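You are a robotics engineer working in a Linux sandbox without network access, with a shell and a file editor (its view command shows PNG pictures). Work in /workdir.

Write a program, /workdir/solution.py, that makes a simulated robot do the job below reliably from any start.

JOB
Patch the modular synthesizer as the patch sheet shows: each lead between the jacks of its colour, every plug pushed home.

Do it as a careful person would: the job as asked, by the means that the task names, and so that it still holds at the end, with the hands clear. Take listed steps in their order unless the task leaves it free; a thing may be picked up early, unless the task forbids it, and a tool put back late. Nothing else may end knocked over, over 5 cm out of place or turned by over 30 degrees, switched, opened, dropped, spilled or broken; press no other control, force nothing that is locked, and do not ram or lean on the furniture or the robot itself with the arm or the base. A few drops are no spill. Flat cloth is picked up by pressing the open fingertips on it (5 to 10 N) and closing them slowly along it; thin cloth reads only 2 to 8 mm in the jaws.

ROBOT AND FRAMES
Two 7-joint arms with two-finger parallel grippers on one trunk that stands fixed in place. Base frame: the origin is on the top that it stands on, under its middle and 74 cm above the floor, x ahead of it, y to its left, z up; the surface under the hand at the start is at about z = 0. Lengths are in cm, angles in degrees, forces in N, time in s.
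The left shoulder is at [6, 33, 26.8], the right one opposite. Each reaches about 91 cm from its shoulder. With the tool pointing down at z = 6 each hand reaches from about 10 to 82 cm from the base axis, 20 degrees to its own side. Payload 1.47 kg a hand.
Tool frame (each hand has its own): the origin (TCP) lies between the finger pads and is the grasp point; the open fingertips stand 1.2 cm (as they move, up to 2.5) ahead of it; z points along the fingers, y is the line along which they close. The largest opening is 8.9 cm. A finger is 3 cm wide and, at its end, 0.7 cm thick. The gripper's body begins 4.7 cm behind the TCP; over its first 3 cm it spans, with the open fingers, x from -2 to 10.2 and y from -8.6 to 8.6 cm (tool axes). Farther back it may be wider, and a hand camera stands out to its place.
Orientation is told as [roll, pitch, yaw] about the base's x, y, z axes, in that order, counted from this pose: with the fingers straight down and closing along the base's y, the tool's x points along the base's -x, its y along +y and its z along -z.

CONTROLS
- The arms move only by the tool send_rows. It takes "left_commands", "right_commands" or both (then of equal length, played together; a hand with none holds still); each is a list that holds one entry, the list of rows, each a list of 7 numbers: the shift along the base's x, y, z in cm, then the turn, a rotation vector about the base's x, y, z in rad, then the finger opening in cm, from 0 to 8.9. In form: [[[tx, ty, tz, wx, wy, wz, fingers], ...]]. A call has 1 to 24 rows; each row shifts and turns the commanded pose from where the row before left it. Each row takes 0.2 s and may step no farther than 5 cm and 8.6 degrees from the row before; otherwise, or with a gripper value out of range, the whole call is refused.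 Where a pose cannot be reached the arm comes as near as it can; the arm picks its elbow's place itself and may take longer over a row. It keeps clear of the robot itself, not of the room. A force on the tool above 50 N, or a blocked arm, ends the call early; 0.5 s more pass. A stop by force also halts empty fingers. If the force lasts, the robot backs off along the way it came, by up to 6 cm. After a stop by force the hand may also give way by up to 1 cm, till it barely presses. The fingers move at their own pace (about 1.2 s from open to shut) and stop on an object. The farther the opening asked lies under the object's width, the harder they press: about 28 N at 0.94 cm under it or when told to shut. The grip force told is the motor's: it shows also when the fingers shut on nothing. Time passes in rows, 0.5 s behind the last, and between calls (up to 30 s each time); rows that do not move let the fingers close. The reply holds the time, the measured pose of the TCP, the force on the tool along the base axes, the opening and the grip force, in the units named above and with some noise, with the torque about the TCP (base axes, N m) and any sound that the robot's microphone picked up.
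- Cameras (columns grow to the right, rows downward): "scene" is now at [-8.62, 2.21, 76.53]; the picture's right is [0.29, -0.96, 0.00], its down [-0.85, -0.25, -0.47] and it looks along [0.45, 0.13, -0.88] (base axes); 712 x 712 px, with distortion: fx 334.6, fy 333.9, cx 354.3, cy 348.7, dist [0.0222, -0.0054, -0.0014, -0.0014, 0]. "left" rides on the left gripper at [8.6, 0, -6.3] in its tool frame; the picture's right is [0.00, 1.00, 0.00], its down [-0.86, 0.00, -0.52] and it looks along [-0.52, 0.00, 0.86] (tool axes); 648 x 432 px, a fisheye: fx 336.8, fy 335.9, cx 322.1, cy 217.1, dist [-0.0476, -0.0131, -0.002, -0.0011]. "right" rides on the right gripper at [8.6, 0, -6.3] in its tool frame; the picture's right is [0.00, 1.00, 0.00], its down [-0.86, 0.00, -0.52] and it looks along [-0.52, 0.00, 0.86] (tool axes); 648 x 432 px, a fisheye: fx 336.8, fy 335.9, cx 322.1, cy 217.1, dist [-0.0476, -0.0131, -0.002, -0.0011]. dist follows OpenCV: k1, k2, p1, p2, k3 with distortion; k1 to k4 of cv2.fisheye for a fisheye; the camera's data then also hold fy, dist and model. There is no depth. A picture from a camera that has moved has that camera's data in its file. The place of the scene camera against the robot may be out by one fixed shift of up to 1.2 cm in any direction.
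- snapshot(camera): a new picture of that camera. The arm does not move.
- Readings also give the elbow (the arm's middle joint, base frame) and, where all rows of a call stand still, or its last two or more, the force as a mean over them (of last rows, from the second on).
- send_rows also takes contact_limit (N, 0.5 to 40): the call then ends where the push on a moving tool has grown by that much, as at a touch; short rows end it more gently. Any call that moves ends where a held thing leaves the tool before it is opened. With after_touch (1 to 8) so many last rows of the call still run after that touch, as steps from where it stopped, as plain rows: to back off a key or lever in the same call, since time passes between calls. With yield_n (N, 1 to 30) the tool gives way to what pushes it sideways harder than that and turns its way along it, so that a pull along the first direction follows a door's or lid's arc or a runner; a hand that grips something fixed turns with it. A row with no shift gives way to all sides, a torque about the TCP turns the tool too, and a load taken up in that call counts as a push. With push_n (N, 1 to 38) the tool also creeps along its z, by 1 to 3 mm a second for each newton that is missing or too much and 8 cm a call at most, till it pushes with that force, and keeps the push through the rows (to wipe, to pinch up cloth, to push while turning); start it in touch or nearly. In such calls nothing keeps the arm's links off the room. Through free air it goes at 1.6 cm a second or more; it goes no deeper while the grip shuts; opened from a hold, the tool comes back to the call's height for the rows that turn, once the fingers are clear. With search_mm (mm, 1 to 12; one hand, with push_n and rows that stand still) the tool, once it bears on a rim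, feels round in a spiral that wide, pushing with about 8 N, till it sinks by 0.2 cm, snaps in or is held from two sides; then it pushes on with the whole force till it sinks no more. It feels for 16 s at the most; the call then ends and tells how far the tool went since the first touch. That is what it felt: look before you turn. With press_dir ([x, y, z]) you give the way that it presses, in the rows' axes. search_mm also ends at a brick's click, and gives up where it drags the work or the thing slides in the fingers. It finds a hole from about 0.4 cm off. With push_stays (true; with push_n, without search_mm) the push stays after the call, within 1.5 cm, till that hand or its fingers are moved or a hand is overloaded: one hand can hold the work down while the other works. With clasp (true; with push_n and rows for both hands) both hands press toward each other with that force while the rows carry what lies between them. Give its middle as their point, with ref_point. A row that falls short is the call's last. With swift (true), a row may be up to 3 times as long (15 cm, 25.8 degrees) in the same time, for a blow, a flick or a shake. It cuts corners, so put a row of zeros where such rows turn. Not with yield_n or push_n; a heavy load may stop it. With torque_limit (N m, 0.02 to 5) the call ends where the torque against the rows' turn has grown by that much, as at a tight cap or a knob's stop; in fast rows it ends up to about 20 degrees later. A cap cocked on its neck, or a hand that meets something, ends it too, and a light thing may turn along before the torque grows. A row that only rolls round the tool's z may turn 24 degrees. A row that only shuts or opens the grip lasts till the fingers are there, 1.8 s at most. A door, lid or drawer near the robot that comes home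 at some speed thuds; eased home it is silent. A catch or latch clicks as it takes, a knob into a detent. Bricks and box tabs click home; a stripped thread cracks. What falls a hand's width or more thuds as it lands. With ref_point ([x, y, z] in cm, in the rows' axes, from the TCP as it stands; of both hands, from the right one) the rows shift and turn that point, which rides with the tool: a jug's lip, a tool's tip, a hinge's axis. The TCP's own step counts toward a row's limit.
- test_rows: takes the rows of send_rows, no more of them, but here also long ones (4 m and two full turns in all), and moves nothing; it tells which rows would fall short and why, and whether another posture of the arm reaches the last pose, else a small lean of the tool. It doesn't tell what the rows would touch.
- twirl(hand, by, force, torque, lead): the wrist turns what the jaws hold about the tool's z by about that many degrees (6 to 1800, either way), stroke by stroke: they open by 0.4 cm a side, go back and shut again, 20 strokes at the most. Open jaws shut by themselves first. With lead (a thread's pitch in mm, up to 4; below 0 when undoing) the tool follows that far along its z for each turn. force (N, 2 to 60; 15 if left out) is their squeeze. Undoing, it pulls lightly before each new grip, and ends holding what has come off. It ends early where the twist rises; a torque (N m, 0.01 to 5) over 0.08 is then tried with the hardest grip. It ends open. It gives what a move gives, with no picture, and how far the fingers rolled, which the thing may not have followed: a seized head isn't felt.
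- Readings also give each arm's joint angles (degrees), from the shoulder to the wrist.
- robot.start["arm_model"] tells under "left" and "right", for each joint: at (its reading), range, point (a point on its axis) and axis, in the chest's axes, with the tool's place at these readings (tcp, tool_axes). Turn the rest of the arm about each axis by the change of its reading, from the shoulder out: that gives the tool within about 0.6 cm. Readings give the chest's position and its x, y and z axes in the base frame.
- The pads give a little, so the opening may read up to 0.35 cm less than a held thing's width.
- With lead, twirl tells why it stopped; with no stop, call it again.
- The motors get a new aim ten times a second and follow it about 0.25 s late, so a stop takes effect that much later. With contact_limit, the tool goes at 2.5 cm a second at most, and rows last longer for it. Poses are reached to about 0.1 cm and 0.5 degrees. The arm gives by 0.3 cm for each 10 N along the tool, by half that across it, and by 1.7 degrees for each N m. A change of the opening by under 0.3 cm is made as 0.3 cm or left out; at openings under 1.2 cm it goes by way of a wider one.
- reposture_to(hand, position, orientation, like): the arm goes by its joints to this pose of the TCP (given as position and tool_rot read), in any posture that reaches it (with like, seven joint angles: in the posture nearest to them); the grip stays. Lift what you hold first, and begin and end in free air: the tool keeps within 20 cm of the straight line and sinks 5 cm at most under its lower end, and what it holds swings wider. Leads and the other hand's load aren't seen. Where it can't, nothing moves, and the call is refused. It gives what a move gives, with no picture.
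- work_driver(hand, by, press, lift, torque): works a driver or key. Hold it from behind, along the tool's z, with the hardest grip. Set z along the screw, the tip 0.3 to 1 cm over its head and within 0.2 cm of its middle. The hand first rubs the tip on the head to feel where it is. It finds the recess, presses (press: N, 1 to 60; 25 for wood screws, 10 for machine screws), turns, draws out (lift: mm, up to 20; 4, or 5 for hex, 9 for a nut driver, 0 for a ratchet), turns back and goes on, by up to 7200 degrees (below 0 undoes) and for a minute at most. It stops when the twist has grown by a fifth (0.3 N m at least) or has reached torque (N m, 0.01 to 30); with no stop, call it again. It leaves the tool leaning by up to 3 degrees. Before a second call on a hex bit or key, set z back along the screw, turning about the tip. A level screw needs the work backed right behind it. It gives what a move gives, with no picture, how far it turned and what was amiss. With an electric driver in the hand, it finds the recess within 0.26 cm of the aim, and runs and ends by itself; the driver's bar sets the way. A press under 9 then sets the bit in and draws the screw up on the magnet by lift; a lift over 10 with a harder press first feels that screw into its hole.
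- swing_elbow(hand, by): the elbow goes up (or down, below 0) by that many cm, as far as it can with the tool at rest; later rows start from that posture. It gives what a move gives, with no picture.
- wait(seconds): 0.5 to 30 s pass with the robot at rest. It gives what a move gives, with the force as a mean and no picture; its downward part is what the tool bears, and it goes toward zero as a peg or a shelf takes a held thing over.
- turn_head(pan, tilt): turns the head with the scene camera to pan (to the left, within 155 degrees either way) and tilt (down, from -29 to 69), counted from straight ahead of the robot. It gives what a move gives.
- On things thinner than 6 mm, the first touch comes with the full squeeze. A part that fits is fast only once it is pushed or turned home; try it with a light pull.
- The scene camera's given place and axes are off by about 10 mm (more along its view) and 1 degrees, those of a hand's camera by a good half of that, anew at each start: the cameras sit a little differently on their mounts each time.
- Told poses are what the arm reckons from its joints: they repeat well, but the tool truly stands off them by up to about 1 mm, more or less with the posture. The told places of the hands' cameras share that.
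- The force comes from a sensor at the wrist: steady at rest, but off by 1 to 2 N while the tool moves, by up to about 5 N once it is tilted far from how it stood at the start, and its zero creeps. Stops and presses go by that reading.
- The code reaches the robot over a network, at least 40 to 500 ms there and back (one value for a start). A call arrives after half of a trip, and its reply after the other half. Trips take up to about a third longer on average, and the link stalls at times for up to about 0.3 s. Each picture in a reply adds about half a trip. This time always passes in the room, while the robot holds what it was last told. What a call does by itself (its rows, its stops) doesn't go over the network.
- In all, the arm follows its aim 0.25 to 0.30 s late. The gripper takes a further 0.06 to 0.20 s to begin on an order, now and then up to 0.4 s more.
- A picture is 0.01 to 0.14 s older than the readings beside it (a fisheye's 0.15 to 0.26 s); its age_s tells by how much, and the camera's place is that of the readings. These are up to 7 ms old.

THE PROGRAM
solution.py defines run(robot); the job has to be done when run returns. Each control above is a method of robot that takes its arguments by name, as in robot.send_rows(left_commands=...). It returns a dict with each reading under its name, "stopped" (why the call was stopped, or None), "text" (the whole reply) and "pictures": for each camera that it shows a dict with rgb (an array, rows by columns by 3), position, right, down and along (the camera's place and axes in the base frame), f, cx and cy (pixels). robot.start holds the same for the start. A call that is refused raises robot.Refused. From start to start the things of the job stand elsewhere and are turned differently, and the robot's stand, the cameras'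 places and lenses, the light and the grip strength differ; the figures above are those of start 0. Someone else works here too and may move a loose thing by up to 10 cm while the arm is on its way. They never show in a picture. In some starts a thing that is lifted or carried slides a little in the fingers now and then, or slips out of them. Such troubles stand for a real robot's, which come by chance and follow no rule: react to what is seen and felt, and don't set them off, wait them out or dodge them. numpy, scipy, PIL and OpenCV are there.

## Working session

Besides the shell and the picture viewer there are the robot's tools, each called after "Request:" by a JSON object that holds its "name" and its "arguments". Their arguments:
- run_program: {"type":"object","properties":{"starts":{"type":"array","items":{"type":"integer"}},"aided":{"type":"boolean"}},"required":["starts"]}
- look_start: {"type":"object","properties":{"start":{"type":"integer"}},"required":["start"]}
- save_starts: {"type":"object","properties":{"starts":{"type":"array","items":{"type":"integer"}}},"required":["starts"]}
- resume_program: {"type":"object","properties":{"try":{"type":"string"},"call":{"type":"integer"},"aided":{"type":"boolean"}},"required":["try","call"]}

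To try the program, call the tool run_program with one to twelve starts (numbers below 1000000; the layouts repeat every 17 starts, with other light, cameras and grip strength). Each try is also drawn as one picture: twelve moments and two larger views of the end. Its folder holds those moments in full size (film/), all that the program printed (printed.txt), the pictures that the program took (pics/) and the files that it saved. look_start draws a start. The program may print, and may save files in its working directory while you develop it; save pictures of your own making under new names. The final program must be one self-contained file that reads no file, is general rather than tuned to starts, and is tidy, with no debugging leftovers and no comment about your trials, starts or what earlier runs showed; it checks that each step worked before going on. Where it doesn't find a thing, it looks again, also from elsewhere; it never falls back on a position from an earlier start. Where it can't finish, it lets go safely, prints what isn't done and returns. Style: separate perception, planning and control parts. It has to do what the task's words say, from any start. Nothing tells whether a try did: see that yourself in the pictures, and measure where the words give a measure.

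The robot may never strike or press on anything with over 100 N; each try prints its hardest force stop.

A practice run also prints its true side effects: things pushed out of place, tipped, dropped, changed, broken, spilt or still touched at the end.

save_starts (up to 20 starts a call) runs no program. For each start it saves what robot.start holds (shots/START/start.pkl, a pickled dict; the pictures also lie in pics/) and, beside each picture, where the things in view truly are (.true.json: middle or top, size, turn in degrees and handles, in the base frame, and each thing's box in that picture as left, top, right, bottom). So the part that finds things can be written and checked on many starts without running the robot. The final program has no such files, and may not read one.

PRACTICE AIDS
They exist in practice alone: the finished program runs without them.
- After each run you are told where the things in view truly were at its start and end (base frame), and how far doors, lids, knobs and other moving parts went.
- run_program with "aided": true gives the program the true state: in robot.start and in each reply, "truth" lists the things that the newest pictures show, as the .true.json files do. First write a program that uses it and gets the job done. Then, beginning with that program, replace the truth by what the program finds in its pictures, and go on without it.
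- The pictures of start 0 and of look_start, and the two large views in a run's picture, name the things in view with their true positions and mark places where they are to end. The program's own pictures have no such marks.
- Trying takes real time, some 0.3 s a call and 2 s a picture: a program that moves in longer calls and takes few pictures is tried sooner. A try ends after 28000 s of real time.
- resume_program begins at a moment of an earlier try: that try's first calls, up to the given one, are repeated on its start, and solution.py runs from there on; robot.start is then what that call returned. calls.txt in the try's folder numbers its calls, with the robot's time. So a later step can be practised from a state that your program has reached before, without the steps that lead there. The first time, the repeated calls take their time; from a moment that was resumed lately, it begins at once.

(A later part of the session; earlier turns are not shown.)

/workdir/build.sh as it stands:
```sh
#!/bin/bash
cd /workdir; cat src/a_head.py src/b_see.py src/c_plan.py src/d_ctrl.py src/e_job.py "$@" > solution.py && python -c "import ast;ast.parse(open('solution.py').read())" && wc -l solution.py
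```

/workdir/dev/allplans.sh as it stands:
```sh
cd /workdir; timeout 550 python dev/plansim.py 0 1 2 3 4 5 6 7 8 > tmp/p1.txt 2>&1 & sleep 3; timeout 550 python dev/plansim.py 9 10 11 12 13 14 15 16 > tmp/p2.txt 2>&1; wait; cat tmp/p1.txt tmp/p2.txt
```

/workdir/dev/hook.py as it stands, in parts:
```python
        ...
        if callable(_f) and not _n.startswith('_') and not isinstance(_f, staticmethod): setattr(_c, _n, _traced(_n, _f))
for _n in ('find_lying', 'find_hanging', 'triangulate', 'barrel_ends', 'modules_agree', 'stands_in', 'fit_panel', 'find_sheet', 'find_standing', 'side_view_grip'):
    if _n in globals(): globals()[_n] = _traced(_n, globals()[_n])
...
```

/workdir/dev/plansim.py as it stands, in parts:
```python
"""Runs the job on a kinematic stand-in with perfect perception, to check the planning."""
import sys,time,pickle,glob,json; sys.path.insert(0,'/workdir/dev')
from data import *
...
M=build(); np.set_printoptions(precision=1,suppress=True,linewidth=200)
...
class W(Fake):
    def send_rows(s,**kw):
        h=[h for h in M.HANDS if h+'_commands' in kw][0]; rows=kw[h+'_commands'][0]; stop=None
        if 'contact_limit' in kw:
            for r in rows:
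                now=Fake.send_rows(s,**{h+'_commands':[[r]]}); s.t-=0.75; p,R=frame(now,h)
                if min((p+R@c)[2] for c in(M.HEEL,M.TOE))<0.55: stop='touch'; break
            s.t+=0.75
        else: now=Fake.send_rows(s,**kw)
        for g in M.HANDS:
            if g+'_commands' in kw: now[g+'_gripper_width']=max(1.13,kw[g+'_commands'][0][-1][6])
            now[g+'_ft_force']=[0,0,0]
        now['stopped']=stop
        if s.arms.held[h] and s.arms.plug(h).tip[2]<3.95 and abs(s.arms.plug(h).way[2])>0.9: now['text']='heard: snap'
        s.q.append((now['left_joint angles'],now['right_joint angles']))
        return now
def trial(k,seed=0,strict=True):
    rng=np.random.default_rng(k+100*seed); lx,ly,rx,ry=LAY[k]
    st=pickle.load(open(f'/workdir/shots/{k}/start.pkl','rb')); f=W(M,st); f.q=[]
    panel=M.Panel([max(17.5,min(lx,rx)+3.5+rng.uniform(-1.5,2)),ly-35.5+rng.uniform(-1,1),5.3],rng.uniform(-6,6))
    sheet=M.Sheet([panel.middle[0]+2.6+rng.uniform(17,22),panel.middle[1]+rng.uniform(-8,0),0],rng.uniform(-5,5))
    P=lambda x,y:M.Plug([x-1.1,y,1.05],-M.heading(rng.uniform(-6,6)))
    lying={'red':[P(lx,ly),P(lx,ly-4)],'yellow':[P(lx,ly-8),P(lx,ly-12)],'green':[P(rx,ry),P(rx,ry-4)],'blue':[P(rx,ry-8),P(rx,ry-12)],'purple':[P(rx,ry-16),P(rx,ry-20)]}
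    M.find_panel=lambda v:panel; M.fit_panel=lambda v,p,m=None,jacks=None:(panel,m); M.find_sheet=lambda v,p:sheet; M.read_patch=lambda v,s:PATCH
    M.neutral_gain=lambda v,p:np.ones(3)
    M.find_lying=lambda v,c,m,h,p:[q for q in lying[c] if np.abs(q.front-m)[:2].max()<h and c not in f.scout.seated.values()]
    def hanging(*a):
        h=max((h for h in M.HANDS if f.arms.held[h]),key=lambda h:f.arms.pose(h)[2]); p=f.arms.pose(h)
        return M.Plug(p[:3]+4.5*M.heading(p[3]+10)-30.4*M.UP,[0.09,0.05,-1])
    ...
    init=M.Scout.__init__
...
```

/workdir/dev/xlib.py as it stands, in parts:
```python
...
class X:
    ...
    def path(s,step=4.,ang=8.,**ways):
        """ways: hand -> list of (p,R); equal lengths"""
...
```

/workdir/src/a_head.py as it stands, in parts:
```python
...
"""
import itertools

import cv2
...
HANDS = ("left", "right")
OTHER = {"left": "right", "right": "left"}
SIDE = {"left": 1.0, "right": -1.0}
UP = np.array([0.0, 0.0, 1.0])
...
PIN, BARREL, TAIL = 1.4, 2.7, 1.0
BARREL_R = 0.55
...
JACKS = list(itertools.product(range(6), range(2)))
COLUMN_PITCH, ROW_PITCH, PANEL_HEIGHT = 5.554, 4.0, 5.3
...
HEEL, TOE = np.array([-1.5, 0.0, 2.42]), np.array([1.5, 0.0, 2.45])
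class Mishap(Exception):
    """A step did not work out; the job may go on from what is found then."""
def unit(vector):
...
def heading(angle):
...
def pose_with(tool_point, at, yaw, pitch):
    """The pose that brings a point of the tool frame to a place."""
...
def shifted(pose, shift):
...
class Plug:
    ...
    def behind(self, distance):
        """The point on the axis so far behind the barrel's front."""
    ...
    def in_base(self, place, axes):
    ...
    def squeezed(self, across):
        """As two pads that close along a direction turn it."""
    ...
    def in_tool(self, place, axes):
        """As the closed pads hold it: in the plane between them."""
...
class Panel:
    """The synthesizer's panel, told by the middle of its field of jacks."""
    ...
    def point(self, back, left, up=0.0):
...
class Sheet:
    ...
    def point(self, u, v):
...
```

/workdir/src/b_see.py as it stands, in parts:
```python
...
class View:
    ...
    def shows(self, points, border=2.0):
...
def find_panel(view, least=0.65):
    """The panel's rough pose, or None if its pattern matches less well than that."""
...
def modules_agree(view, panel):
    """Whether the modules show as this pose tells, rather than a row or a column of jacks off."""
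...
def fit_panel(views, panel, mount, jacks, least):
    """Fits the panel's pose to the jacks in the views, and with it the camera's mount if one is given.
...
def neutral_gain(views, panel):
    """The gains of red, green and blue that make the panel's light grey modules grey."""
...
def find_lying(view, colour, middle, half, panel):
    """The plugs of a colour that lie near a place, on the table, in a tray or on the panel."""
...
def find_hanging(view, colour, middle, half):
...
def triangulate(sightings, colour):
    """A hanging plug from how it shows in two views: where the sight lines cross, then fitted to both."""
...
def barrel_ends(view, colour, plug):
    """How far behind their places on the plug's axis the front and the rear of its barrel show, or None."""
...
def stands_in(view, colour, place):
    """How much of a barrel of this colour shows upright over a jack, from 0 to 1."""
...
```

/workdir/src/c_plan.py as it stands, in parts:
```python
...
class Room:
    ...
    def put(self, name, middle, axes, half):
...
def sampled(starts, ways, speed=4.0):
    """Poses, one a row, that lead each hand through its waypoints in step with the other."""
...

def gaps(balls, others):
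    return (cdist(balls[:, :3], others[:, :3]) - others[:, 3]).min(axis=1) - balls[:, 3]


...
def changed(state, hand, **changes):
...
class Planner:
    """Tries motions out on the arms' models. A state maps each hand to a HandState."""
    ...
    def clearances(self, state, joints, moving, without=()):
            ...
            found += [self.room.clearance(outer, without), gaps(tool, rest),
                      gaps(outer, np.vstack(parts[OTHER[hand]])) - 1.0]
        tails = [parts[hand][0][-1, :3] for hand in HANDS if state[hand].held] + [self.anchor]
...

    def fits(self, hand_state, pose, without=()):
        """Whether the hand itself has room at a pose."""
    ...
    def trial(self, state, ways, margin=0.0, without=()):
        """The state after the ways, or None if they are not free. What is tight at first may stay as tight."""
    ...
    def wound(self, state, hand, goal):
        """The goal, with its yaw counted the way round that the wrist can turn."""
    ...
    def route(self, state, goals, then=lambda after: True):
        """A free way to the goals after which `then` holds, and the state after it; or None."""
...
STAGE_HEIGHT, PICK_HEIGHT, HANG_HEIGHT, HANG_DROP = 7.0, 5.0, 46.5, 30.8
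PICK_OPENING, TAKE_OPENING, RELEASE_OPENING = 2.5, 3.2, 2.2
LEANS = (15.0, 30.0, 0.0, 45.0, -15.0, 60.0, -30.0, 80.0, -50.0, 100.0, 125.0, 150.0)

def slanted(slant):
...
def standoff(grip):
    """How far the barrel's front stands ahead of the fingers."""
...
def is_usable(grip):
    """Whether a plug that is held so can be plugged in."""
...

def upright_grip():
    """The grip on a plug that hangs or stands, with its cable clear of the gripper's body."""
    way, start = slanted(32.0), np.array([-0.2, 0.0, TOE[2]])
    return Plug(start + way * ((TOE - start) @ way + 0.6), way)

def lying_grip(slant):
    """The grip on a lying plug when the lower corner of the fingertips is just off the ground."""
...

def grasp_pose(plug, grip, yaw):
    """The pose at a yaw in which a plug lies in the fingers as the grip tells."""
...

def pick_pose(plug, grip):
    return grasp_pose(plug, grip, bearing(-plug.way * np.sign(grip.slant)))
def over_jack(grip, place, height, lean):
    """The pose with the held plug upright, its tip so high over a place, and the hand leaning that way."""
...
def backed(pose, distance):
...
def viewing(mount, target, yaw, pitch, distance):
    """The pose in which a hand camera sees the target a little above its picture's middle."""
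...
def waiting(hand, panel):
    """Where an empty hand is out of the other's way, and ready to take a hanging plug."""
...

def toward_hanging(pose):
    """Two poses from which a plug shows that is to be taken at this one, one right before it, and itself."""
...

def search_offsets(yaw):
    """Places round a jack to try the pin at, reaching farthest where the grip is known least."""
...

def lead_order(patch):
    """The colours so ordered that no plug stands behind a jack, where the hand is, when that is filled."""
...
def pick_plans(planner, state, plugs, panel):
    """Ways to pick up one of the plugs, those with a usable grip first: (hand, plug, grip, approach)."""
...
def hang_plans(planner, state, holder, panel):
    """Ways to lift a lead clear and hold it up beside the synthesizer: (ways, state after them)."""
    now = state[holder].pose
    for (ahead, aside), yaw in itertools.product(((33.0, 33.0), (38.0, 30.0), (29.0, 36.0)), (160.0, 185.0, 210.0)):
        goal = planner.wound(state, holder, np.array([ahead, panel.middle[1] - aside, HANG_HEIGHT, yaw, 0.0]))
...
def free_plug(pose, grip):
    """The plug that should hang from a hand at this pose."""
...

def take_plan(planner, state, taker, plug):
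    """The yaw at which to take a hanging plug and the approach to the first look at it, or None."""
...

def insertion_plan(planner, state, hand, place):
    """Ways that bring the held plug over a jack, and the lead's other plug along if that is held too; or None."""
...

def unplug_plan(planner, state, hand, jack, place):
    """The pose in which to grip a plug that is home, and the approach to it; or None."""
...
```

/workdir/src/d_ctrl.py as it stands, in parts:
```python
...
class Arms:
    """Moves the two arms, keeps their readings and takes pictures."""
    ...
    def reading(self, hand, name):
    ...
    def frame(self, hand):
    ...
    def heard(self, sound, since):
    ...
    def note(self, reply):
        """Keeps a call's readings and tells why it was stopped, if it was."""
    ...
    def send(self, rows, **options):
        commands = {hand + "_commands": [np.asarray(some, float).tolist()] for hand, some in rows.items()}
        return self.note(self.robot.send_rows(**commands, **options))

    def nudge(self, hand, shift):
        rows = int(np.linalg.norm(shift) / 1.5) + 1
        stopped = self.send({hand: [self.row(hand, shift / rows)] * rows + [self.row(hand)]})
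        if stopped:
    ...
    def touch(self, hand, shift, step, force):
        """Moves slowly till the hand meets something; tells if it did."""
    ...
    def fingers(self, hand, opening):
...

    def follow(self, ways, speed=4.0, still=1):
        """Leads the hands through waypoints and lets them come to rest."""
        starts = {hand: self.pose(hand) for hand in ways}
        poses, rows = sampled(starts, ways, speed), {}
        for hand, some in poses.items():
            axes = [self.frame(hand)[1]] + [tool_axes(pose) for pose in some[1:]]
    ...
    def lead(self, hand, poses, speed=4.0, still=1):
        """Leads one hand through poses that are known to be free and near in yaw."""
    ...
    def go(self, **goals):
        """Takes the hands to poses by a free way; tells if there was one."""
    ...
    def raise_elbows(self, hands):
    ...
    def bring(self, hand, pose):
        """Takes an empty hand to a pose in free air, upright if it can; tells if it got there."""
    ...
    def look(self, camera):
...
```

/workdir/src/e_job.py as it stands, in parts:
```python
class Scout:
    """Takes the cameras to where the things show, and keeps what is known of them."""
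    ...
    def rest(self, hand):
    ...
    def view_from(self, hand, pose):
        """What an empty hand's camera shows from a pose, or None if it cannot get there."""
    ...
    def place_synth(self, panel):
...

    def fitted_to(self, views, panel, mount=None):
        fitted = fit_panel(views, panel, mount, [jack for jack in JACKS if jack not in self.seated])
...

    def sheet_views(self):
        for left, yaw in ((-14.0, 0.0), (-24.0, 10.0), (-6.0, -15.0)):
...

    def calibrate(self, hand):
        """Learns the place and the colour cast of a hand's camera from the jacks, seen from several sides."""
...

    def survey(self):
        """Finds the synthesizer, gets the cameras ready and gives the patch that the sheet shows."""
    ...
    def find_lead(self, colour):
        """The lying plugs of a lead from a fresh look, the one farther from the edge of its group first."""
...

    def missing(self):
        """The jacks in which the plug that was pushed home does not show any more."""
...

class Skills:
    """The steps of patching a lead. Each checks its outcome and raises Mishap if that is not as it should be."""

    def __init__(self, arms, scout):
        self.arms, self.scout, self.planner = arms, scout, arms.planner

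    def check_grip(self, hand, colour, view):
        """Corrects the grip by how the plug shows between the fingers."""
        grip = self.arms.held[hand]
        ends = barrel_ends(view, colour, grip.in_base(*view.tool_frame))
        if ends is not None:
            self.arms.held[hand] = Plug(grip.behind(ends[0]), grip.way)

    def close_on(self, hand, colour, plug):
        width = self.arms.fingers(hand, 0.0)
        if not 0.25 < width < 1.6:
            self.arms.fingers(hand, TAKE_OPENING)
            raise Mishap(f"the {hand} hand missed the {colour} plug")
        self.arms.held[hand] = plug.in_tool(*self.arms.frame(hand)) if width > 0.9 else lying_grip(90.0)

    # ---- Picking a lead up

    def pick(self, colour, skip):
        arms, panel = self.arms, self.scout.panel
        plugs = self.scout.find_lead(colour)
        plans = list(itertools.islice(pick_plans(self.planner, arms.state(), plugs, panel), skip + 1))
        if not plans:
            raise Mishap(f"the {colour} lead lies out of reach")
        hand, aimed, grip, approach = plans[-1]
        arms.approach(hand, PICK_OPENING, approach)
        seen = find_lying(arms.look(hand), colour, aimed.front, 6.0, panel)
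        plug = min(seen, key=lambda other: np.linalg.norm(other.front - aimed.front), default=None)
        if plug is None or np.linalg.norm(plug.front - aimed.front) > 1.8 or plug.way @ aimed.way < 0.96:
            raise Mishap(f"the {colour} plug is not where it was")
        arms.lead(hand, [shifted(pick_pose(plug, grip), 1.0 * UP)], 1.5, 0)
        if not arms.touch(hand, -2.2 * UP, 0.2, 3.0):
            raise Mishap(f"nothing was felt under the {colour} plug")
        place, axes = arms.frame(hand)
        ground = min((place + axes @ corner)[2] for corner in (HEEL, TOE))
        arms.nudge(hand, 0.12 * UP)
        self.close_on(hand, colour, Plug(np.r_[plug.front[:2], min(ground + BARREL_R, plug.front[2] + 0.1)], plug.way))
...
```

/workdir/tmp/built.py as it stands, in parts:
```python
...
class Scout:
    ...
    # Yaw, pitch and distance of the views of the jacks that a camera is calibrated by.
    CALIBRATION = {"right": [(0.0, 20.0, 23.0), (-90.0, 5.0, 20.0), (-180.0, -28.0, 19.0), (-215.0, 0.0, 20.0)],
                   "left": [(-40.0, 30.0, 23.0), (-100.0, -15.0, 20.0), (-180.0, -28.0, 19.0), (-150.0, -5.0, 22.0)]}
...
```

```bash
cd /workdir; cat > dev/ed.py <<'E'
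def sub(path, old, new):
    s=open(path).read(); assert s.count(old)==1,(path,old[:70],s.count(old)); open(path,'w').write(s.replace(old,new))
def between(path, start, end, new):
    s=open(path).read(); assert s.count(start)==1,(path,start,s.count(start)); i=s.index(start); j=s.index(end,i+1) if end else len(s); open(path,'w').write(s[:i]+new+s[j:])
A,B,C,D,E_='/workdir/src/a_head.py','/workdir/src/b_see.py','/workdir/src/c_plan.py','/workdir/src/d_ctrl.py','/workdir/src/e_job.py'
E
python - <<'E'
import sys; sys.path.insert(0,'dev'); from ed import *
sub(C,'''                      gaps(outer, np.vstack(parts[OTHER[hand]])) - 1.0]''','''                      gaps(outer, np.vstack(parts[OTHER[hand]][:2])) - 1.0, gaps(outer, parts[OTHER[hand]][2]) - 6.0]''')
sub(C,'''def gaps(balls, others):''','''def calmed(poses):
    """The poses averaged over the time of one swing of a hanging lead, so that it is left without any."""
    padded = np.pad(poses, ((4, 4), (0, 0)), "edge")
    return list(np.mean([padded[k:len(padded) - 4 + k] for k in range(5)], axis=0))


def gaps(balls, others):''')
sub(C,'''def upright_grip():
    """The grip on a plug that hangs or stands, with its cable clear of the gripper's body."""
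    way, start = slanted(32.0), np.array([-0.2, 0.0, TOE[2]])''','''def upright_grip(slant=32.0):
    """The grip on a plug that hangs or stands, with its cable clear of the gripper's body."""
    way, start = slanted(slant), np.array([-0.2, 0.0, TOE[2]])''')
between(C,'def grasp_pose(','def pick_pose','''def lean_along(plug, yaw):
    return np.degrees(np.arctan2(-plug.way @ heading(yaw), -plug.way[2]))


def grasp_pose(plug, grip, yaw):
    """The pose at a yaw in which a plug lies in the fingers as the grip tells."""
    return pose_with(grip.front, plug.squeezed(heading(yaw + 90.0)).front, yaw, lean_along(plug, yaw) - grip.slant)


''')
between(C,'def toward_hanging(','def search_offsets','''def viewpoints(plug, yaw):
    """Two poses from which a hanging plug shows before it is taken at this yaw."""
    pose, back, aside = grasp_pose(Plug(plug.front, -UP), upright_grip(), yaw), -heading(yaw), heading(yaw + 90.0)
    return [shifted(pose, 7.0 * back + 5.0 * aside + 6.0 * UP), shifted(pose, 5.0 * back - 5.0 * aside + 5.0 * UP)]


''')
between(C,'def take_plan(','def insertion_plan','''@contextlib.contextmanager
def hanging_cable(room, plug):
    room.put("cable", plug.behind(BARREL) + 10.0 * UP, np.eye(3), [0.8, 0.8, 14.0])
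    try:
        yield
    finally:
        del room.boxes["cable"]


def reach_for(planner, state, taker, plug, yaw):
    """The opening for taking a hanging plug at a yaw and the way to it, with the hand under its cable; or None."""
    grip = upright_grip(33.0 + max(0.0, lean_along(plug, yaw)))
    opening = TAKE_OPENING + 3.5 * abs(plug.way @ heading(yaw + 90.0))
    step = 4.5 * heading(yaw)
    found = is_usable(grip) and planner.route(
        changed(state, taker, opening=opening), {taker: shifted(grasp_pose(plug, grip, yaw), -step)},
        lambda after: planner.trial(after, {taker: [shifted(after[taker].pose, step)]}, 0.5, ["cable"]))
    return (opening, found[0][taker] + [shifted(found[1][taker].pose, step)]) if found else None


def sighting_plan(planner, state, taker, plug):
    """The yaw at which a hanging plug can be seen and then taken, and the approach to the first look; or None."""
    state = changed(state, taker, opening=TAKE_OPENING)
    with hanging_cable(planner.room, plug):
        for yaw in 180.0 + SIDE[taker] * TAKE_LEANS:
            first, second = viewpoints(plug, yaw)
            approach = planner.approach(state, taker, first, lambda seeing: planner.route(
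                seeing, {taker: second}, lambda after: reach_for(planner, after, taker, plug, yaw)))
            if approach:
                return yaw, approach
    return None


def take_plan(planner, state, taker, plug, yaw):
    """As reach_for, at the nearest yaw that suits how the plug hangs."""
    with hanging_cable(planner.room, plug):
        yaws = sorted(180.0 + SIDE[taker] * TAKE_LEANS, key=lambda other: abs(other - yaw))
        return next(filter(None, (reach_for(planner, state, taker, plug, other) for other in yaws)), None)


''')
sub(C,'''LEANS = (15.0,''','''TAKE_LEANS = np.array([55.0, 40.0, 70.0, 25.0, 85.0])
LEANS = (15.0,''')
sub(A,'import itertools\n','import contextlib\nimport itertools\n')
between(C,'def insertion_plan(','def unplug_plan','''def insertion_plans(planner, state, hand, place):
    """Ways that bring the held plug over a jack, and the lead's other plug along if that is held too."""
    grip, partner = state[hand].held, OTHER[hand]
    depth = STAGE_HEIGHT + PIN - max(0.0, 0.5 - standoff(grip))

    def goes_home(after):
        home = shifted(after[hand].pose, -depth * UP)
        return planner.trial(changed(after, hand, held=None, opening=RELEASE_OPENING), {hand: [home, backed(home, 5.0)]})

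    for lean in LEANS:
        goals = [{hand: over_jack(grip, place, STAGE_HEIGHT, SIDE[hand] * lean)}]
        if not planner.fits(changed(state, hand, held=None, opening=RELEASE_OPENING)[hand],
                            shifted(goals[0][hand], -depth * UP)):
            continue
        if state[partner].held:
            goals = [{**goals[0], partner: over_jack(state[partner].held, place + 17.0 * heading(SIDE[partner] * way),
                                                     10.0, SIDE[partner] * outward)}
                     for way, outward in ((90.0, 30.0), (90.0, 50.0), (110.0, 65.0), (70.0, 15.0))]
        found = next(filter(None, (planner.route(state, each, goes_home) for each in goals)), None)
        if found:
            yield found[0]


''')
sub(C,'''def lead_order(patch):''','''def chosen(plans, failures):
    """One of the plans, another one after each failure; None if there is none."""
    plans = list(itertools.islice(plans, failures + 1))
    return plans[failures % len(plans)] if plans else None


def lead_order(patch):''')
sub(C,'(160.0, 185.0, 210.0)):','(160.0, 210.0, 120.0, 185.0)):')
# control
sub(D,'''        return self.note(self.robot.send_rows(**commands, **options))
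''','''        try:
            return self.note(self.robot.send_rows(**commands, **options))
        except self.robot.Refused as refusal:
            raise Mishap(f"a move was refused: {refusal}") from None
''')
sub(D,'''    def follow(self, ways, speed=4.0, still=1):
        """Leads the hands through waypoints and lets them come to rest."""
        starts = {hand: self.pose(hand) for hand in ways}
        poses, rows = sampled(starts, ways, speed), {}
''','''    def follow(self, ways, speed=4.0, still=1, calm=False):
        """Leads the hands through waypoints and lets them come to rest."""
        starts = {hand: self.pose(hand) for hand in ways}
        poses = {hand: calmed(some) if calm else some for hand, some in sampled(starts, ways, speed).items()}
        rows = {}
''')
E
python - <<'E'
import sys; sys.path.insert(0,'/workdir/dev'); from ed import *
between(E_,'    def fitted_to(','    def sheet_views','''    def fitted_to(self, views, panel, mount=None, least=3):
        fitted = fit_panel(views, panel, mount, [jack for jack in JACKS if jack not in self.seated], least)
        return fitted if fitted and modules_agree(views[0], fitted[0]) else None

    def find_synth(self):
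        for hand, pose in self.OVERVIEWS:
            self.rest(OTHER[hand])
            view = self.view_from(hand, pose)
            rough = view and find_panel(view)
            if rough:
                return self.place_synth(rough)
        raise Mishap("the synthesizer was not found")

    def confirm_panel(self, view):
        """Corrects the panel's pose from a close view; tells if it still stands about where it stood."""
        fitted = self.fitted_to([view], self.panel) or self.fitted_to([view], self.panel, least=1)
        if fitted:
            self.place_synth(fitted[0])
            return True
        found = find_panel(view, 0.35)
        if found is None or np.linalg.norm(found.middle - self.panel.middle) < 1.0:
            return modules_agree(view, self.panel)
        self.place_synth((self.fitted_to([view], found) or [found])[0])
        return False

''')
between(E_,'    def calibrate(','    def survey','''    def calibration_views(self, hand):
        arms, target = self.arms, self.panel.point(0.5, 8.0 * SIDE[hand])
        for angles in self.CALIBRATION[hand]:
            with contextlib.suppress(Mishap):
                if arms.go(**{hand: viewing(arms.mounts[hand], target, *angles)}):
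                    yield arms.look(hand)

    def calibrate(self, hand):
        """Learns the place and the colour cast of a hand's camera from the jacks, seen from several sides."""
        arms = self.arms
        views = list(self.calibration_views(hand))
        first = self.fitted_to(views[:1], self.panel) if views else None
        rough = Panel(np.r_[first[0].middle[:2], PANEL_HEIGHT], first[0].yaw) if first else self.panel
        fitted = len(views) >= 3 and self.fitted_to(views, rough, arms.mounts[hand])
        if not fitted:
            raise Mishap(f"the {hand} camera could not be calibrated")
        self.place_synth(fitted[0])
        arms.mounts[hand], arms.gains[hand] = fitted[1], arms.gains[hand] * neutral_gain(views, fitted[0])

''')
between(E_,'class Skills:',None,'''class Skills:
    """The steps of patching a lead. Each checks its outcome and raises Mishap if that is not as it should be."""

    def __init__(self, arms, scout):
        self.arms, self.scout, self.planner = arms, scout, arms.planner
        self.tries = dict.fromkeys(HANDS, 0)  # how often each hand has gone to a jack with the grip that it has

    def has_good_grip(self, hand):
        return is_usable(self.arms.held[hand]) and self.tries[hand] < 3

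    def check_grip(self, hand, colour, view):
        """Corrects the grip by how the plug shows between the fingers; tells if it shows."""
        grip = self.arms.held[hand]
        ends = barrel_ends(view, colour, grip.in_base(*view.tool_frame))
        if ends is not None:
            self.arms.held[hand] = Plug(grip.behind(ends[0]), grip.way)
        return ends is not None

    def close_on(self, hand, colour, plug):
        width = self.arms.fingers(hand, 0.0)
        if not 0.25 < width < 1.6:
            self.arms.fingers(hand, TAKE_OPENING)
            raise Mishap(f"the {hand} hand missed the {colour} plug")
        self.arms.held[hand] = plug.in_tool(*self.arms.frame(hand)) if width > 0.9 else lying_grip(90.0)
        self.tries[hand] = 0

    # ---- Picking a lead up

    def pick(self, colour, failures):
        arms, panel = self.arms, self.scout.panel
        plugs = self.scout.find_lead(colour)
        plan = chosen(pick_plans(self.planner, arms.state(), plugs, panel), failures // 2)
        if plan is None:
            raise Mishap(f"the {colour} lead lies out of reach")
        hand, aimed, grip, approach = plan
        arms.approach(hand, PICK_OPENING, approach)
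        seen = find_lying(arms.look(hand), colour, aimed.front, 6.0, panel)
        plug = min(seen, key=lambda other: np.linalg.norm(other.front - aimed.front), default=None)
        if plug is None or np.linalg.norm(plug.front - aimed.front) > 1.8 or plug.way @ aimed.way < 0.96:
            raise Mishap(f"the {colour} plug is not where it was")
        arms.lead(hand, [shifted(pick_pose(plug, grip), 1.0 * UP)], 1.5, 0)
        if not arms.touch(hand, -2.2 * UP, 0.2, 3.0):
            raise Mishap(f"nothing was felt under the {colour} plug")
        place, axes = arms.frame(hand)
        ground = min((place + axes @ corner)[2] for corner in (HEEL, TOE))
        arms.nudge(hand, 0.12 * UP)
        self.close_on(hand, colour, Plug(np.r_[plug.front[:2], min(ground + BARREL_R, plug.front[2] + 0.1)], plug.way))
        if not self.check_grip(hand, colour, arms.look(hand)):
            arms.fingers(hand, PICK_OPENING)
            raise Mishap(f"the {colour} plug does not show between the fingers")
        arms.lead(hand, [shifted(arms.pose(hand), 6.0 * UP)], 2.0, 0)

    def unplug(self, hand, colour, jack):
        arms, scout = self.arms, self.scout
        plan = unplug_plan(self.planner, arms.state(), hand, jack, scout.panel.jack(jack))
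        if plan is None:
            raise Mishap(f"the {hand} hand cannot get at the {colour} plug")
        arms.approach(hand, RELEASE_OPENING, plan[1])
        if not scout.confirm_panel(arms.look(hand)):
            raise Mishap("the jacks do not show where they were")
        plug = Plug(scout.panel.jack(jack), -UP)
        arms.lead(hand, [grasp_pose(plug, upright_grip(), plan[0][3])], 1.5)
        del scout.seated[jack]
        scout.place_synth(scout.panel)
        self.close_on(hand, colour, plug)
        arms.lead(hand, [shifted(arms.pose(hand), 6.0 * UP)], 0.6)

    # ---- Taking its other end

    def hang(self, holder, failures):
        """Holds the lead up so that the other hand can get at its free plug."""
        arms, taker, panel = self.arms, OTHER[holder], self.scout.panel
        arms.raise_elbows([taker])
        for make_room in (lambda: None, lambda: arms.bring(taker, waiting(taker, panel)), lambda: self.scout.rest(taker)):
            make_room()
            ways = chosen((ways for ways, after in hang_plans(self.planner, arms.state(), holder, panel) if
                           sighting_plan(self.planner, after, taker, free_plug(after[holder].pose, arms.held[holder]))),
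                          failures)
            for pose in ways[holder] if ways else ():
                arms.follow({holder: [pose]}, still=0, calm=True)
            if ways:
                return
        raise Mishap("no place was found to hold the lead up")

    def sight(self, taker, colour, plug, yaw):
        """The hanging plug, seen from two sides by turns till it shows at the same place twice."""
        arms, sightings, last = self.arms, [], None
        for count in range(7):
            if count and not arms.go(**{taker: viewpoints(plug, yaw)[count % 2]}):
                break
            view = arms.look(taker)
            seen = find_hanging(view, colour, plug.behind(BARREL / 2), 10.0)
            if seen is None and not sightings:
                if count:
                    break
                continue
            sightings = sightings[-1:] + [(view, seen)] if seen else []
            now = len(sightings) == 2 and triangulate(sightings, colour)
            if now and last and np.linalg.norm(now.front - last.front) < 0.15:
                return now
            plug, last = now or last or seen or plug, now
        raise Mishap(f"the free {colour} plug does not show hanging still")

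    def take_other_end(self, holder, colour, failures):
        arms, taker = self.arms, OTHER[holder]
        self.hang(holder, failures)
        plug = free_plug(arms.pose(holder), arms.held[holder])
        plan = sighting_plan(self.planner, arms.state(), taker, plug)
        if plan:
            arms.approach(taker, TAKE_OPENING, plan[1])
            plug = self.sight(taker, colour, plug, plan[0])
            plan = take_plan(self.planner, arms.state(), taker, plug, plan[0])
        if plan is None:
            raise Mishap(f"the {taker} hand cannot get at the free {colour} plug")
        arms.opening[taker], poses = plan
        arms.follow({taker: poses}, 2.0)
        self.close_on(taker, colour, plug)

    def let_go(self, hand):
        """Lets one of a lead's two held plugs go, so that it hangs from the other hand."""
        arms, keeper = self.arms, OTHER[hand]
        spot = np.array([34.0, self.scout.panel.middle[1] - 33.0, 0.0])
        for height, drop in ((36.0, 0.0), (40.0, 14.0)):
            arms.go(**{keeper: np.r_[spot + height * UP, 180.0 + 20.0 * SIDE[keeper], 0.0],
                       hand: np.r_[spot + [0.0, 16.0 * SIDE[hand], height - drop], 180.0 + 40.0 * SIDE[hand], -20.0]})
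        arms.fingers(hand, 4.5)
        arms.go(**{hand: shifted(arms.pose(hand), [0.0, 10.0 * SIDE[hand], 6.0])})

    def lay_down(self, hand):
        """Lowers a held lead onto the table beside the synthesizer, or as far as it can, and lets it go."""
        arms = self.arms
        pose = np.r_[self.scout.panel.point(2.0, -30.0)[:2], 36.0, 180.0 + 20.0 * SIDE[hand], 0.0]
        if arms.go(**{hand: pose}):
            arms.go(**{hand: shifted(pose, [4.0, -6.0, -29.0])})
        arms.touch(hand, -4.5 * UP, 0.4, 3.0)
        arms.fingers(hand, 4.5)
        arms.go(**{hand: shifted(arms.pose(hand), 15.0 * UP)})

    # ---- Plugging in

    def peck(self, hand, place):
        """Sets the pin down at a place, and gives the height at which it meets something."""
        arms = self.arms
        arms.nudge(hand, place + 0.45 * UP - arms.plug(hand).tip)
        if not arms.touch(hand, -1.5 * UP, 0.16, 6.0):
            raise Mishap("the pin met nothing at the panel")
        return arms.plug(hand).tip[2]

    def feel_grip(self, hand, place):
        """Touches the flat panel with the pin, and gives the height at which that reads.

        A plug that is off along the camera's line of sight looks the same, but touches sooner or later."""
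        arms = self.arms
        arms.nudge(hand, place + 1.0 * UP - arms.plug(hand).tip)
        early, grip = self.peck(hand, place) - place[2], arms.held[hand]
        if abs(early) > 0.1:
            sight = unit(grip.front - arms.mounts[hand].place)
            arms.held[hand] = Plug(grip.front + np.clip(early / (sight @ grip.way), -1.5, 1.5) * sight, grip.way)
        return arms.plug(hand).tip[2]

    def press(self, hand, forces):
        """Presses the plug down with these forces in turn, giving way to the side, or till it snaps in."""
        arms, force, since = self.arms, np.zeros(3), len(self.arms.sounds)
        zero = arms.reading(hand, "ft_force")
        for wanted in forces:
            arms.nudge(hand, np.r_[0.02 * force[:2], -np.clip(0.04 * (wanted - force[2]), 0.0, 0.45)])
            force = arms.reading(hand, "ft_force") - zero
            if arms.heard("snap", since):
                break
        arms.nudge(hand, 0.04 * force[2] * UP)

    def enter(self, hand, place):
        """Tries the pin at the jack and round it till it sinks in."""
        arms, yaw = self.arms, self.arms.pose(hand)[3]
        level = self.feel_grip(hand, place + 0.7 * heading(yaw + 90.0))
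        for offset in search_offsets(yaw):
            arms.nudge(hand, 0.5 * UP)
            if 0.06 < level - self.peck(hand, place + offset) < 0.3:
                self.press(hand, (7.0, 8.0, 8.0))
            if level - arms.plug(hand).tip[2] > 0.3:
                return
        raise Mishap("the pin did not find its jack")

    def push_home(self, hand, colour, place, since):
        """Pushes the plug till it is heard to snap in, with a new grip if it does not."""
        arms = self.arms
        for attempt in range(3):
            if attempt:
                arms.fingers(hand, RELEASE_OPENING)
                plug = Plug(place + 0.5 * UP, -UP)
                arms.lead(hand, [grasp_pose(plug, upright_grip(), arms.pose(hand)[3])], 1.0)
                self.close_on(hand, colour, plug)
            if not arms.heard("snap", since):
                self.press(hand, (13.0, 14.0, 17.0, 20.0, 22.0, 24.0, 26.0, 27.0, 27.0))
            if arms.heard("snap", since):
                return
        raise Mishap(f"the {colour} plug did not snap in")

    def withdraw(self, hand, jack):
        arms = self.arms
        arms.fingers(hand, RELEASE_OPENING)
        pose = backed(arms.pose(hand), 5.0)
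        poses = [pose, shifted(pose, [2.0, 5.0 * SIDE[hand], 14.0])]
        if arms.held[OTHER[hand]]:
            poses.append(self.planner.wound(arms.state(), hand, waiting(hand, self.scout.panel)))
        while len(poses) > 1 and not self.planner.trial(arms.state(), {hand: poses}, without=[jack]):
            poses.pop()
        arms.follow({hand: poses}, still=0)

    def insert(self, hand, colour, jack):
        arms, scout, since = self.arms, self.scout, len(self.arms.sounds)
        arms.raise_elbows(each for each in HANDS if arms.held[each])
        ways = chosen(insertion_plans(self.planner, arms.state(), hand, scout.panel.jack(jack)), self.tries[hand])
        self.tries[hand] += 1
        if ways is None:
            raise Mishap(f"the {hand} hand cannot get the {colour} plug to its jack")
        arms.follow(ways)
        view = arms.look(hand)
        if not (self.check_grip(hand, colour, view) and is_usable(arms.held[hand])):
            raise Mishap(f"the {colour} plug does not sit well in the {hand} hand")
        if not scout.confirm_panel(view):
            raise Mishap("the jacks do not show where they were")
        self.enter(hand, scout.panel.jack(jack))
        self.push_home(hand, colour, scout.panel.jack(jack), since)
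        scout.seated[jack] = colour
        scout.place_synth(scout.panel)
        self.withdraw(hand, jack)


class Job:
    """Patches lead after lead, choosing each next step by what the hands hold and what is home."""

    STEPS, ROUNDS = 12, 1

    def __init__(self, robot):
        self.planner = Planner(robot.start)
        self.arms = Arms(robot, self.planner)
        self.scout = Scout(self.arms)
        self.skills = Skills(self.arms, self.scout)
        self.patch = {}

    def succeeds(self, step, *arguments):
        """Does a step; if that fails, tells why and lifts the hands clear of the work."""
        try:
            step(*arguments)
            return True
        except Mishap as mishap:
            print(f"Mishap: {mishap}")
        for hand in HANDS:
            with contextlib.suppress(Mishap):
                if self.arms.pose(hand)[2] < 14.0:
                    self.arms.lead(hand, [shifted(self.arms.pose(hand), 7.0 * UP)], 1.5)
        return False

    def survey(self):
        self.patch = self.scout.survey()

    def holding(self):
        return [hand for hand in HANDS if self.arms.held[hand]]

    def empty_jacks(self, colour):
        """From the right to the left, the nearer row first."""
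        return sorted((jack for jack in self.patch[colour] if jack not in self.scout.seated), reverse=True)

    def unpatched(self):
        return [colour for colour in lead_order(self.patch) if self.empty_jacks(colour)]

    def step(self, colour, failures):
        holding, empty = self.holding(), self.empty_jacks(colour)
        good = [hand for hand in holding if self.skills.has_good_grip(hand)]
        home = [jack for jack in self.patch[colour] if jack not in empty]
        self.planner.anchor = self.scout.panel.jack(home[0]) + (BARREL + TAIL) * UP if home else None
        if len(good) == len(empty):
            self.skills.insert(good[-1], colour, empty[0])
        elif len(holding) == 2:
            self.skills.let_go(next(hand for hand in holding if hand not in good))
        elif home:
            self.skills.unplug(OTHER[holding[0]] if holding else HANDS[1 - failures % 2], colour, home[0])
        elif holding:
            self.scout.last_seen[colour] = self.arms.pose(holding[0])[:3]
            self.skills.take_other_end(holding[0], colour, failures)
        else:
            self.skills.pick(colour, failures)

    def empty_hands(self):
        if len(self.holding()) == 2:
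            self.succeeds(self.skills.let_go, "left")
        for hand in self.holding():
            if not self.succeeds(self.skills.lay_down, hand):
                self.succeeds(self.arms.fingers, hand, 4.5)

    def patch_lead(self, colour):
        failures = 0
        for _ in range(self.STEPS):
            if self.empty_jacks(colour):
                failures = 0 if self.succeeds(self.step, colour, failures) else failures + 1
        self.empty_hands()
        self.planner.anchor = None

    def do(self):
        if any(self.succeeds(self.survey) for _ in range(3)):
            for _ in range(self.ROUNDS):
                for colour in self.unpatched():
                    self.patch_lead(colour)
                self.succeeds(self.scout.check_plugs)
                if not self.unpatched():
                    break
        for hand in HANDS:
            self.succeeds(self.scout.rest, hand)
        if not self.patch:
            print("Not done: no lead is patched.")
        for colour in self.unpatched():
            print(f"Not done: the {colour} lead is not patched.")


def run(robot):
    Job(robot).do()
''')
between(E_,'    def missing(self):','class Skills:','''    def check_plugs(self):
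        """Looks the panel over, and counts those jacks as empty in which the plug does not show any more."""
        doubtful = set(self.seated)
        for hand, left, yaw, pitch in (("right", -3.0, -180.0, -15.0), ("right", -3.0, 0.0, 0.0),
                                       ("left", 5.0, -110.0, 10.0), ("right", -6.0, -70.0, 10.0)):
            if not doubtful:
                break
            self.rest(OTHER[hand])
            view = self.view_from(hand, viewing(self.arms.mounts[hand], self.panel.point(0.0, left), yaw, pitch, 30.0))
            if view:
                doubtful = {jack for jack in doubtful if stands_in(view, self.seated[jack], self.panel.jack(jack)) < 0.6}
        for jack in doubtful:
            del self.seated[jack]


''')
E
python - <<'E'
import sys; sys.path.insert(0,'/workdir/dev'); from ed import *
P='/workdir/dev/plansim.py'
sub(P,"M.find_panel=lambda v:panel; M.fit_panel=lambda v,p,m=None,jacks=None:(panel,m)","M.find_panel=lambda v:panel; M.fit_panel=lambda v,p,m,jacks,least:(panel,m)")
sub(P,"""                if min((p+R@c)[2] for c in(M.HEEL,M.TOE))<0.55: stop='touch'; break
""","""                if min((p+R@c)[2] for c in(M.HEEL,M.TOE))<0.55: stop='touch'; break
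                if s.arms.held[h]:
                    tip=s.arms.held[h].in_base(p,R).tip; hole=min(np.linalg.norm((s.scout.panel.jack(j)-tip)[:2]) for j in M.JACKS)<0.3
                    if tip[2]<(4.9 if hole else 5.38): stop='touch'; break
""")
E
bash dev/allplans.sh
```

```text
0 [23.6 21.5] ok 10 t 438 swings 2 cpu 11.0
    Mishap: the right camera could not be calibrated
1 [18.4 32.8] FAILED 0 t 18 swings 0 cpu 2.2
    Mishap: the right camera could not be calibrated
2 [17.5 31.6] FAILED 0 t 19 swings 0 cpu 2.4
3 [28.  26.5] ok 10 t 439 swings 1 cpu 9.2
4 [20.4 22. ] ok 10 t 437 swings 2 cpu 13.0
    Mishap: the right hand cannot get the red plug to its jack
5 [20.5 27.6] FAILED 6 t 300 swings 0 cpu 29.5
    Mishap: the right camera could not be calibrated
6 [19.6 31.6] FAILED 0 t 21 swings 0 cpu 2.0
7 [24.  27.8] ok 10 t 433 swings 0 cpu 7.9
8 [23.8 28. ] ok 10 t 431 swings 0 cpu 8.4
9 [30.7 26.6] ok 10 t 439 swings 1 cpu 13.6
10 [31.  31.4] ok 10 t 446 swings 0 cpu 11.8
11 [22.6 31.8] ok 10 t 434 swings 0 cpu 9.4
12 [23.6 22.9] ok 10 t 436 swings 2 cpu 10.5
    Mishap: the right hand cannot get the red plug to its jack
13 [20.7 27.7] FAILED 6 t 303 swings 1 cpu 30.6
14 [25.5 31.7] ok 10 t 445 swings 1 cpu 7.6
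15 [25.  27.6] ok 10 t 432 swings 0 cpu 7.8
16 [24.7 26.9] ok 10 t 433 swings 0 cpu 8.0
```

```bash
cd /workdir; python - <<'E'
import sys; sys.path.insert(0,'/workdir/dev'); from ed import *
sub(C,'''gaps(outer, np.vstack(parts[OTHER[hand]][:2])) - 1.0, gaps(outer, parts[OTHER[hand]][2]) - 6.0]''','''gaps(outer, np.vstack(parts[OTHER[hand]])) - 1.0]''')
sub(E_,'''                if arms.go(**{hand: viewing(arms.mounts[hand], target, *angles)}):
                    yield arms.look(hand)
''','''                if not arms.go(**{hand: viewing(arms.mounts[hand], target, *angles)}):
                    continue
            yield arms.look(hand)
''')
sub(E_,'"right": [(0.0, 20.0, 23.0),','"right": [(0.0, 28.0, 23.0),')
E
bash dev/allplans.sh; sed -i "s/'find_standing', 'side_view_grip'/'find_panel'/" dev/hook.py; ./build.sh dev/hook.py
```

```text
0 [23.6 21.5] ok 10 t 438 swings 2 cpu 10.7
1 [18.4 32.8] ok 10 t 431 swings 0 cpu 7.5
2 [17.5 31.6] ok 10 t 434 swings 0 cpu 9.2
3 [28.  26.5] ok 10 t 440 swings 1 cpu 8.6
4 [20.4 22. ] ok 10 t 438 swings 2 cpu 10.8
5 [20.5 27.6] ok 10 t 431 swings 0 cpu 7.5
6 [19.6 31.6] ok 10 t 438 swings 0 cpu 5.9
7 [24.  27.8] ok 10 t 433 swings 0 cpu 6.9
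8 [23.8 28. ] ok 10 t 431 swings 0 cpu 6.8
9 [30.7 26.6] ok 10 t 436 swings 1 cpu 10.4
10 [31.  31.4] ok 10 t 439 swings 0 cpu 6.9
11 [22.6 31.8] ok 10 t 438 swings 0 cpu 6.6
12 [23.6 22.9] ok 10 t 436 swings 2 cpu 9.7
13 [20.7 27.7] ok 10 t 440 swings 1 cpu 7.8
14 [25.5 31.7] ok 10 t 445 swings 1 cpu 7.9
15 [25.  27.6] ok 10 t 432 swings 0 cpu 6.5
16 [24.7 26.9] ok 10 t 433 swings 0 cpu 7.0
1743 solution.py
```

```bash
nproc
```

```text
2
```

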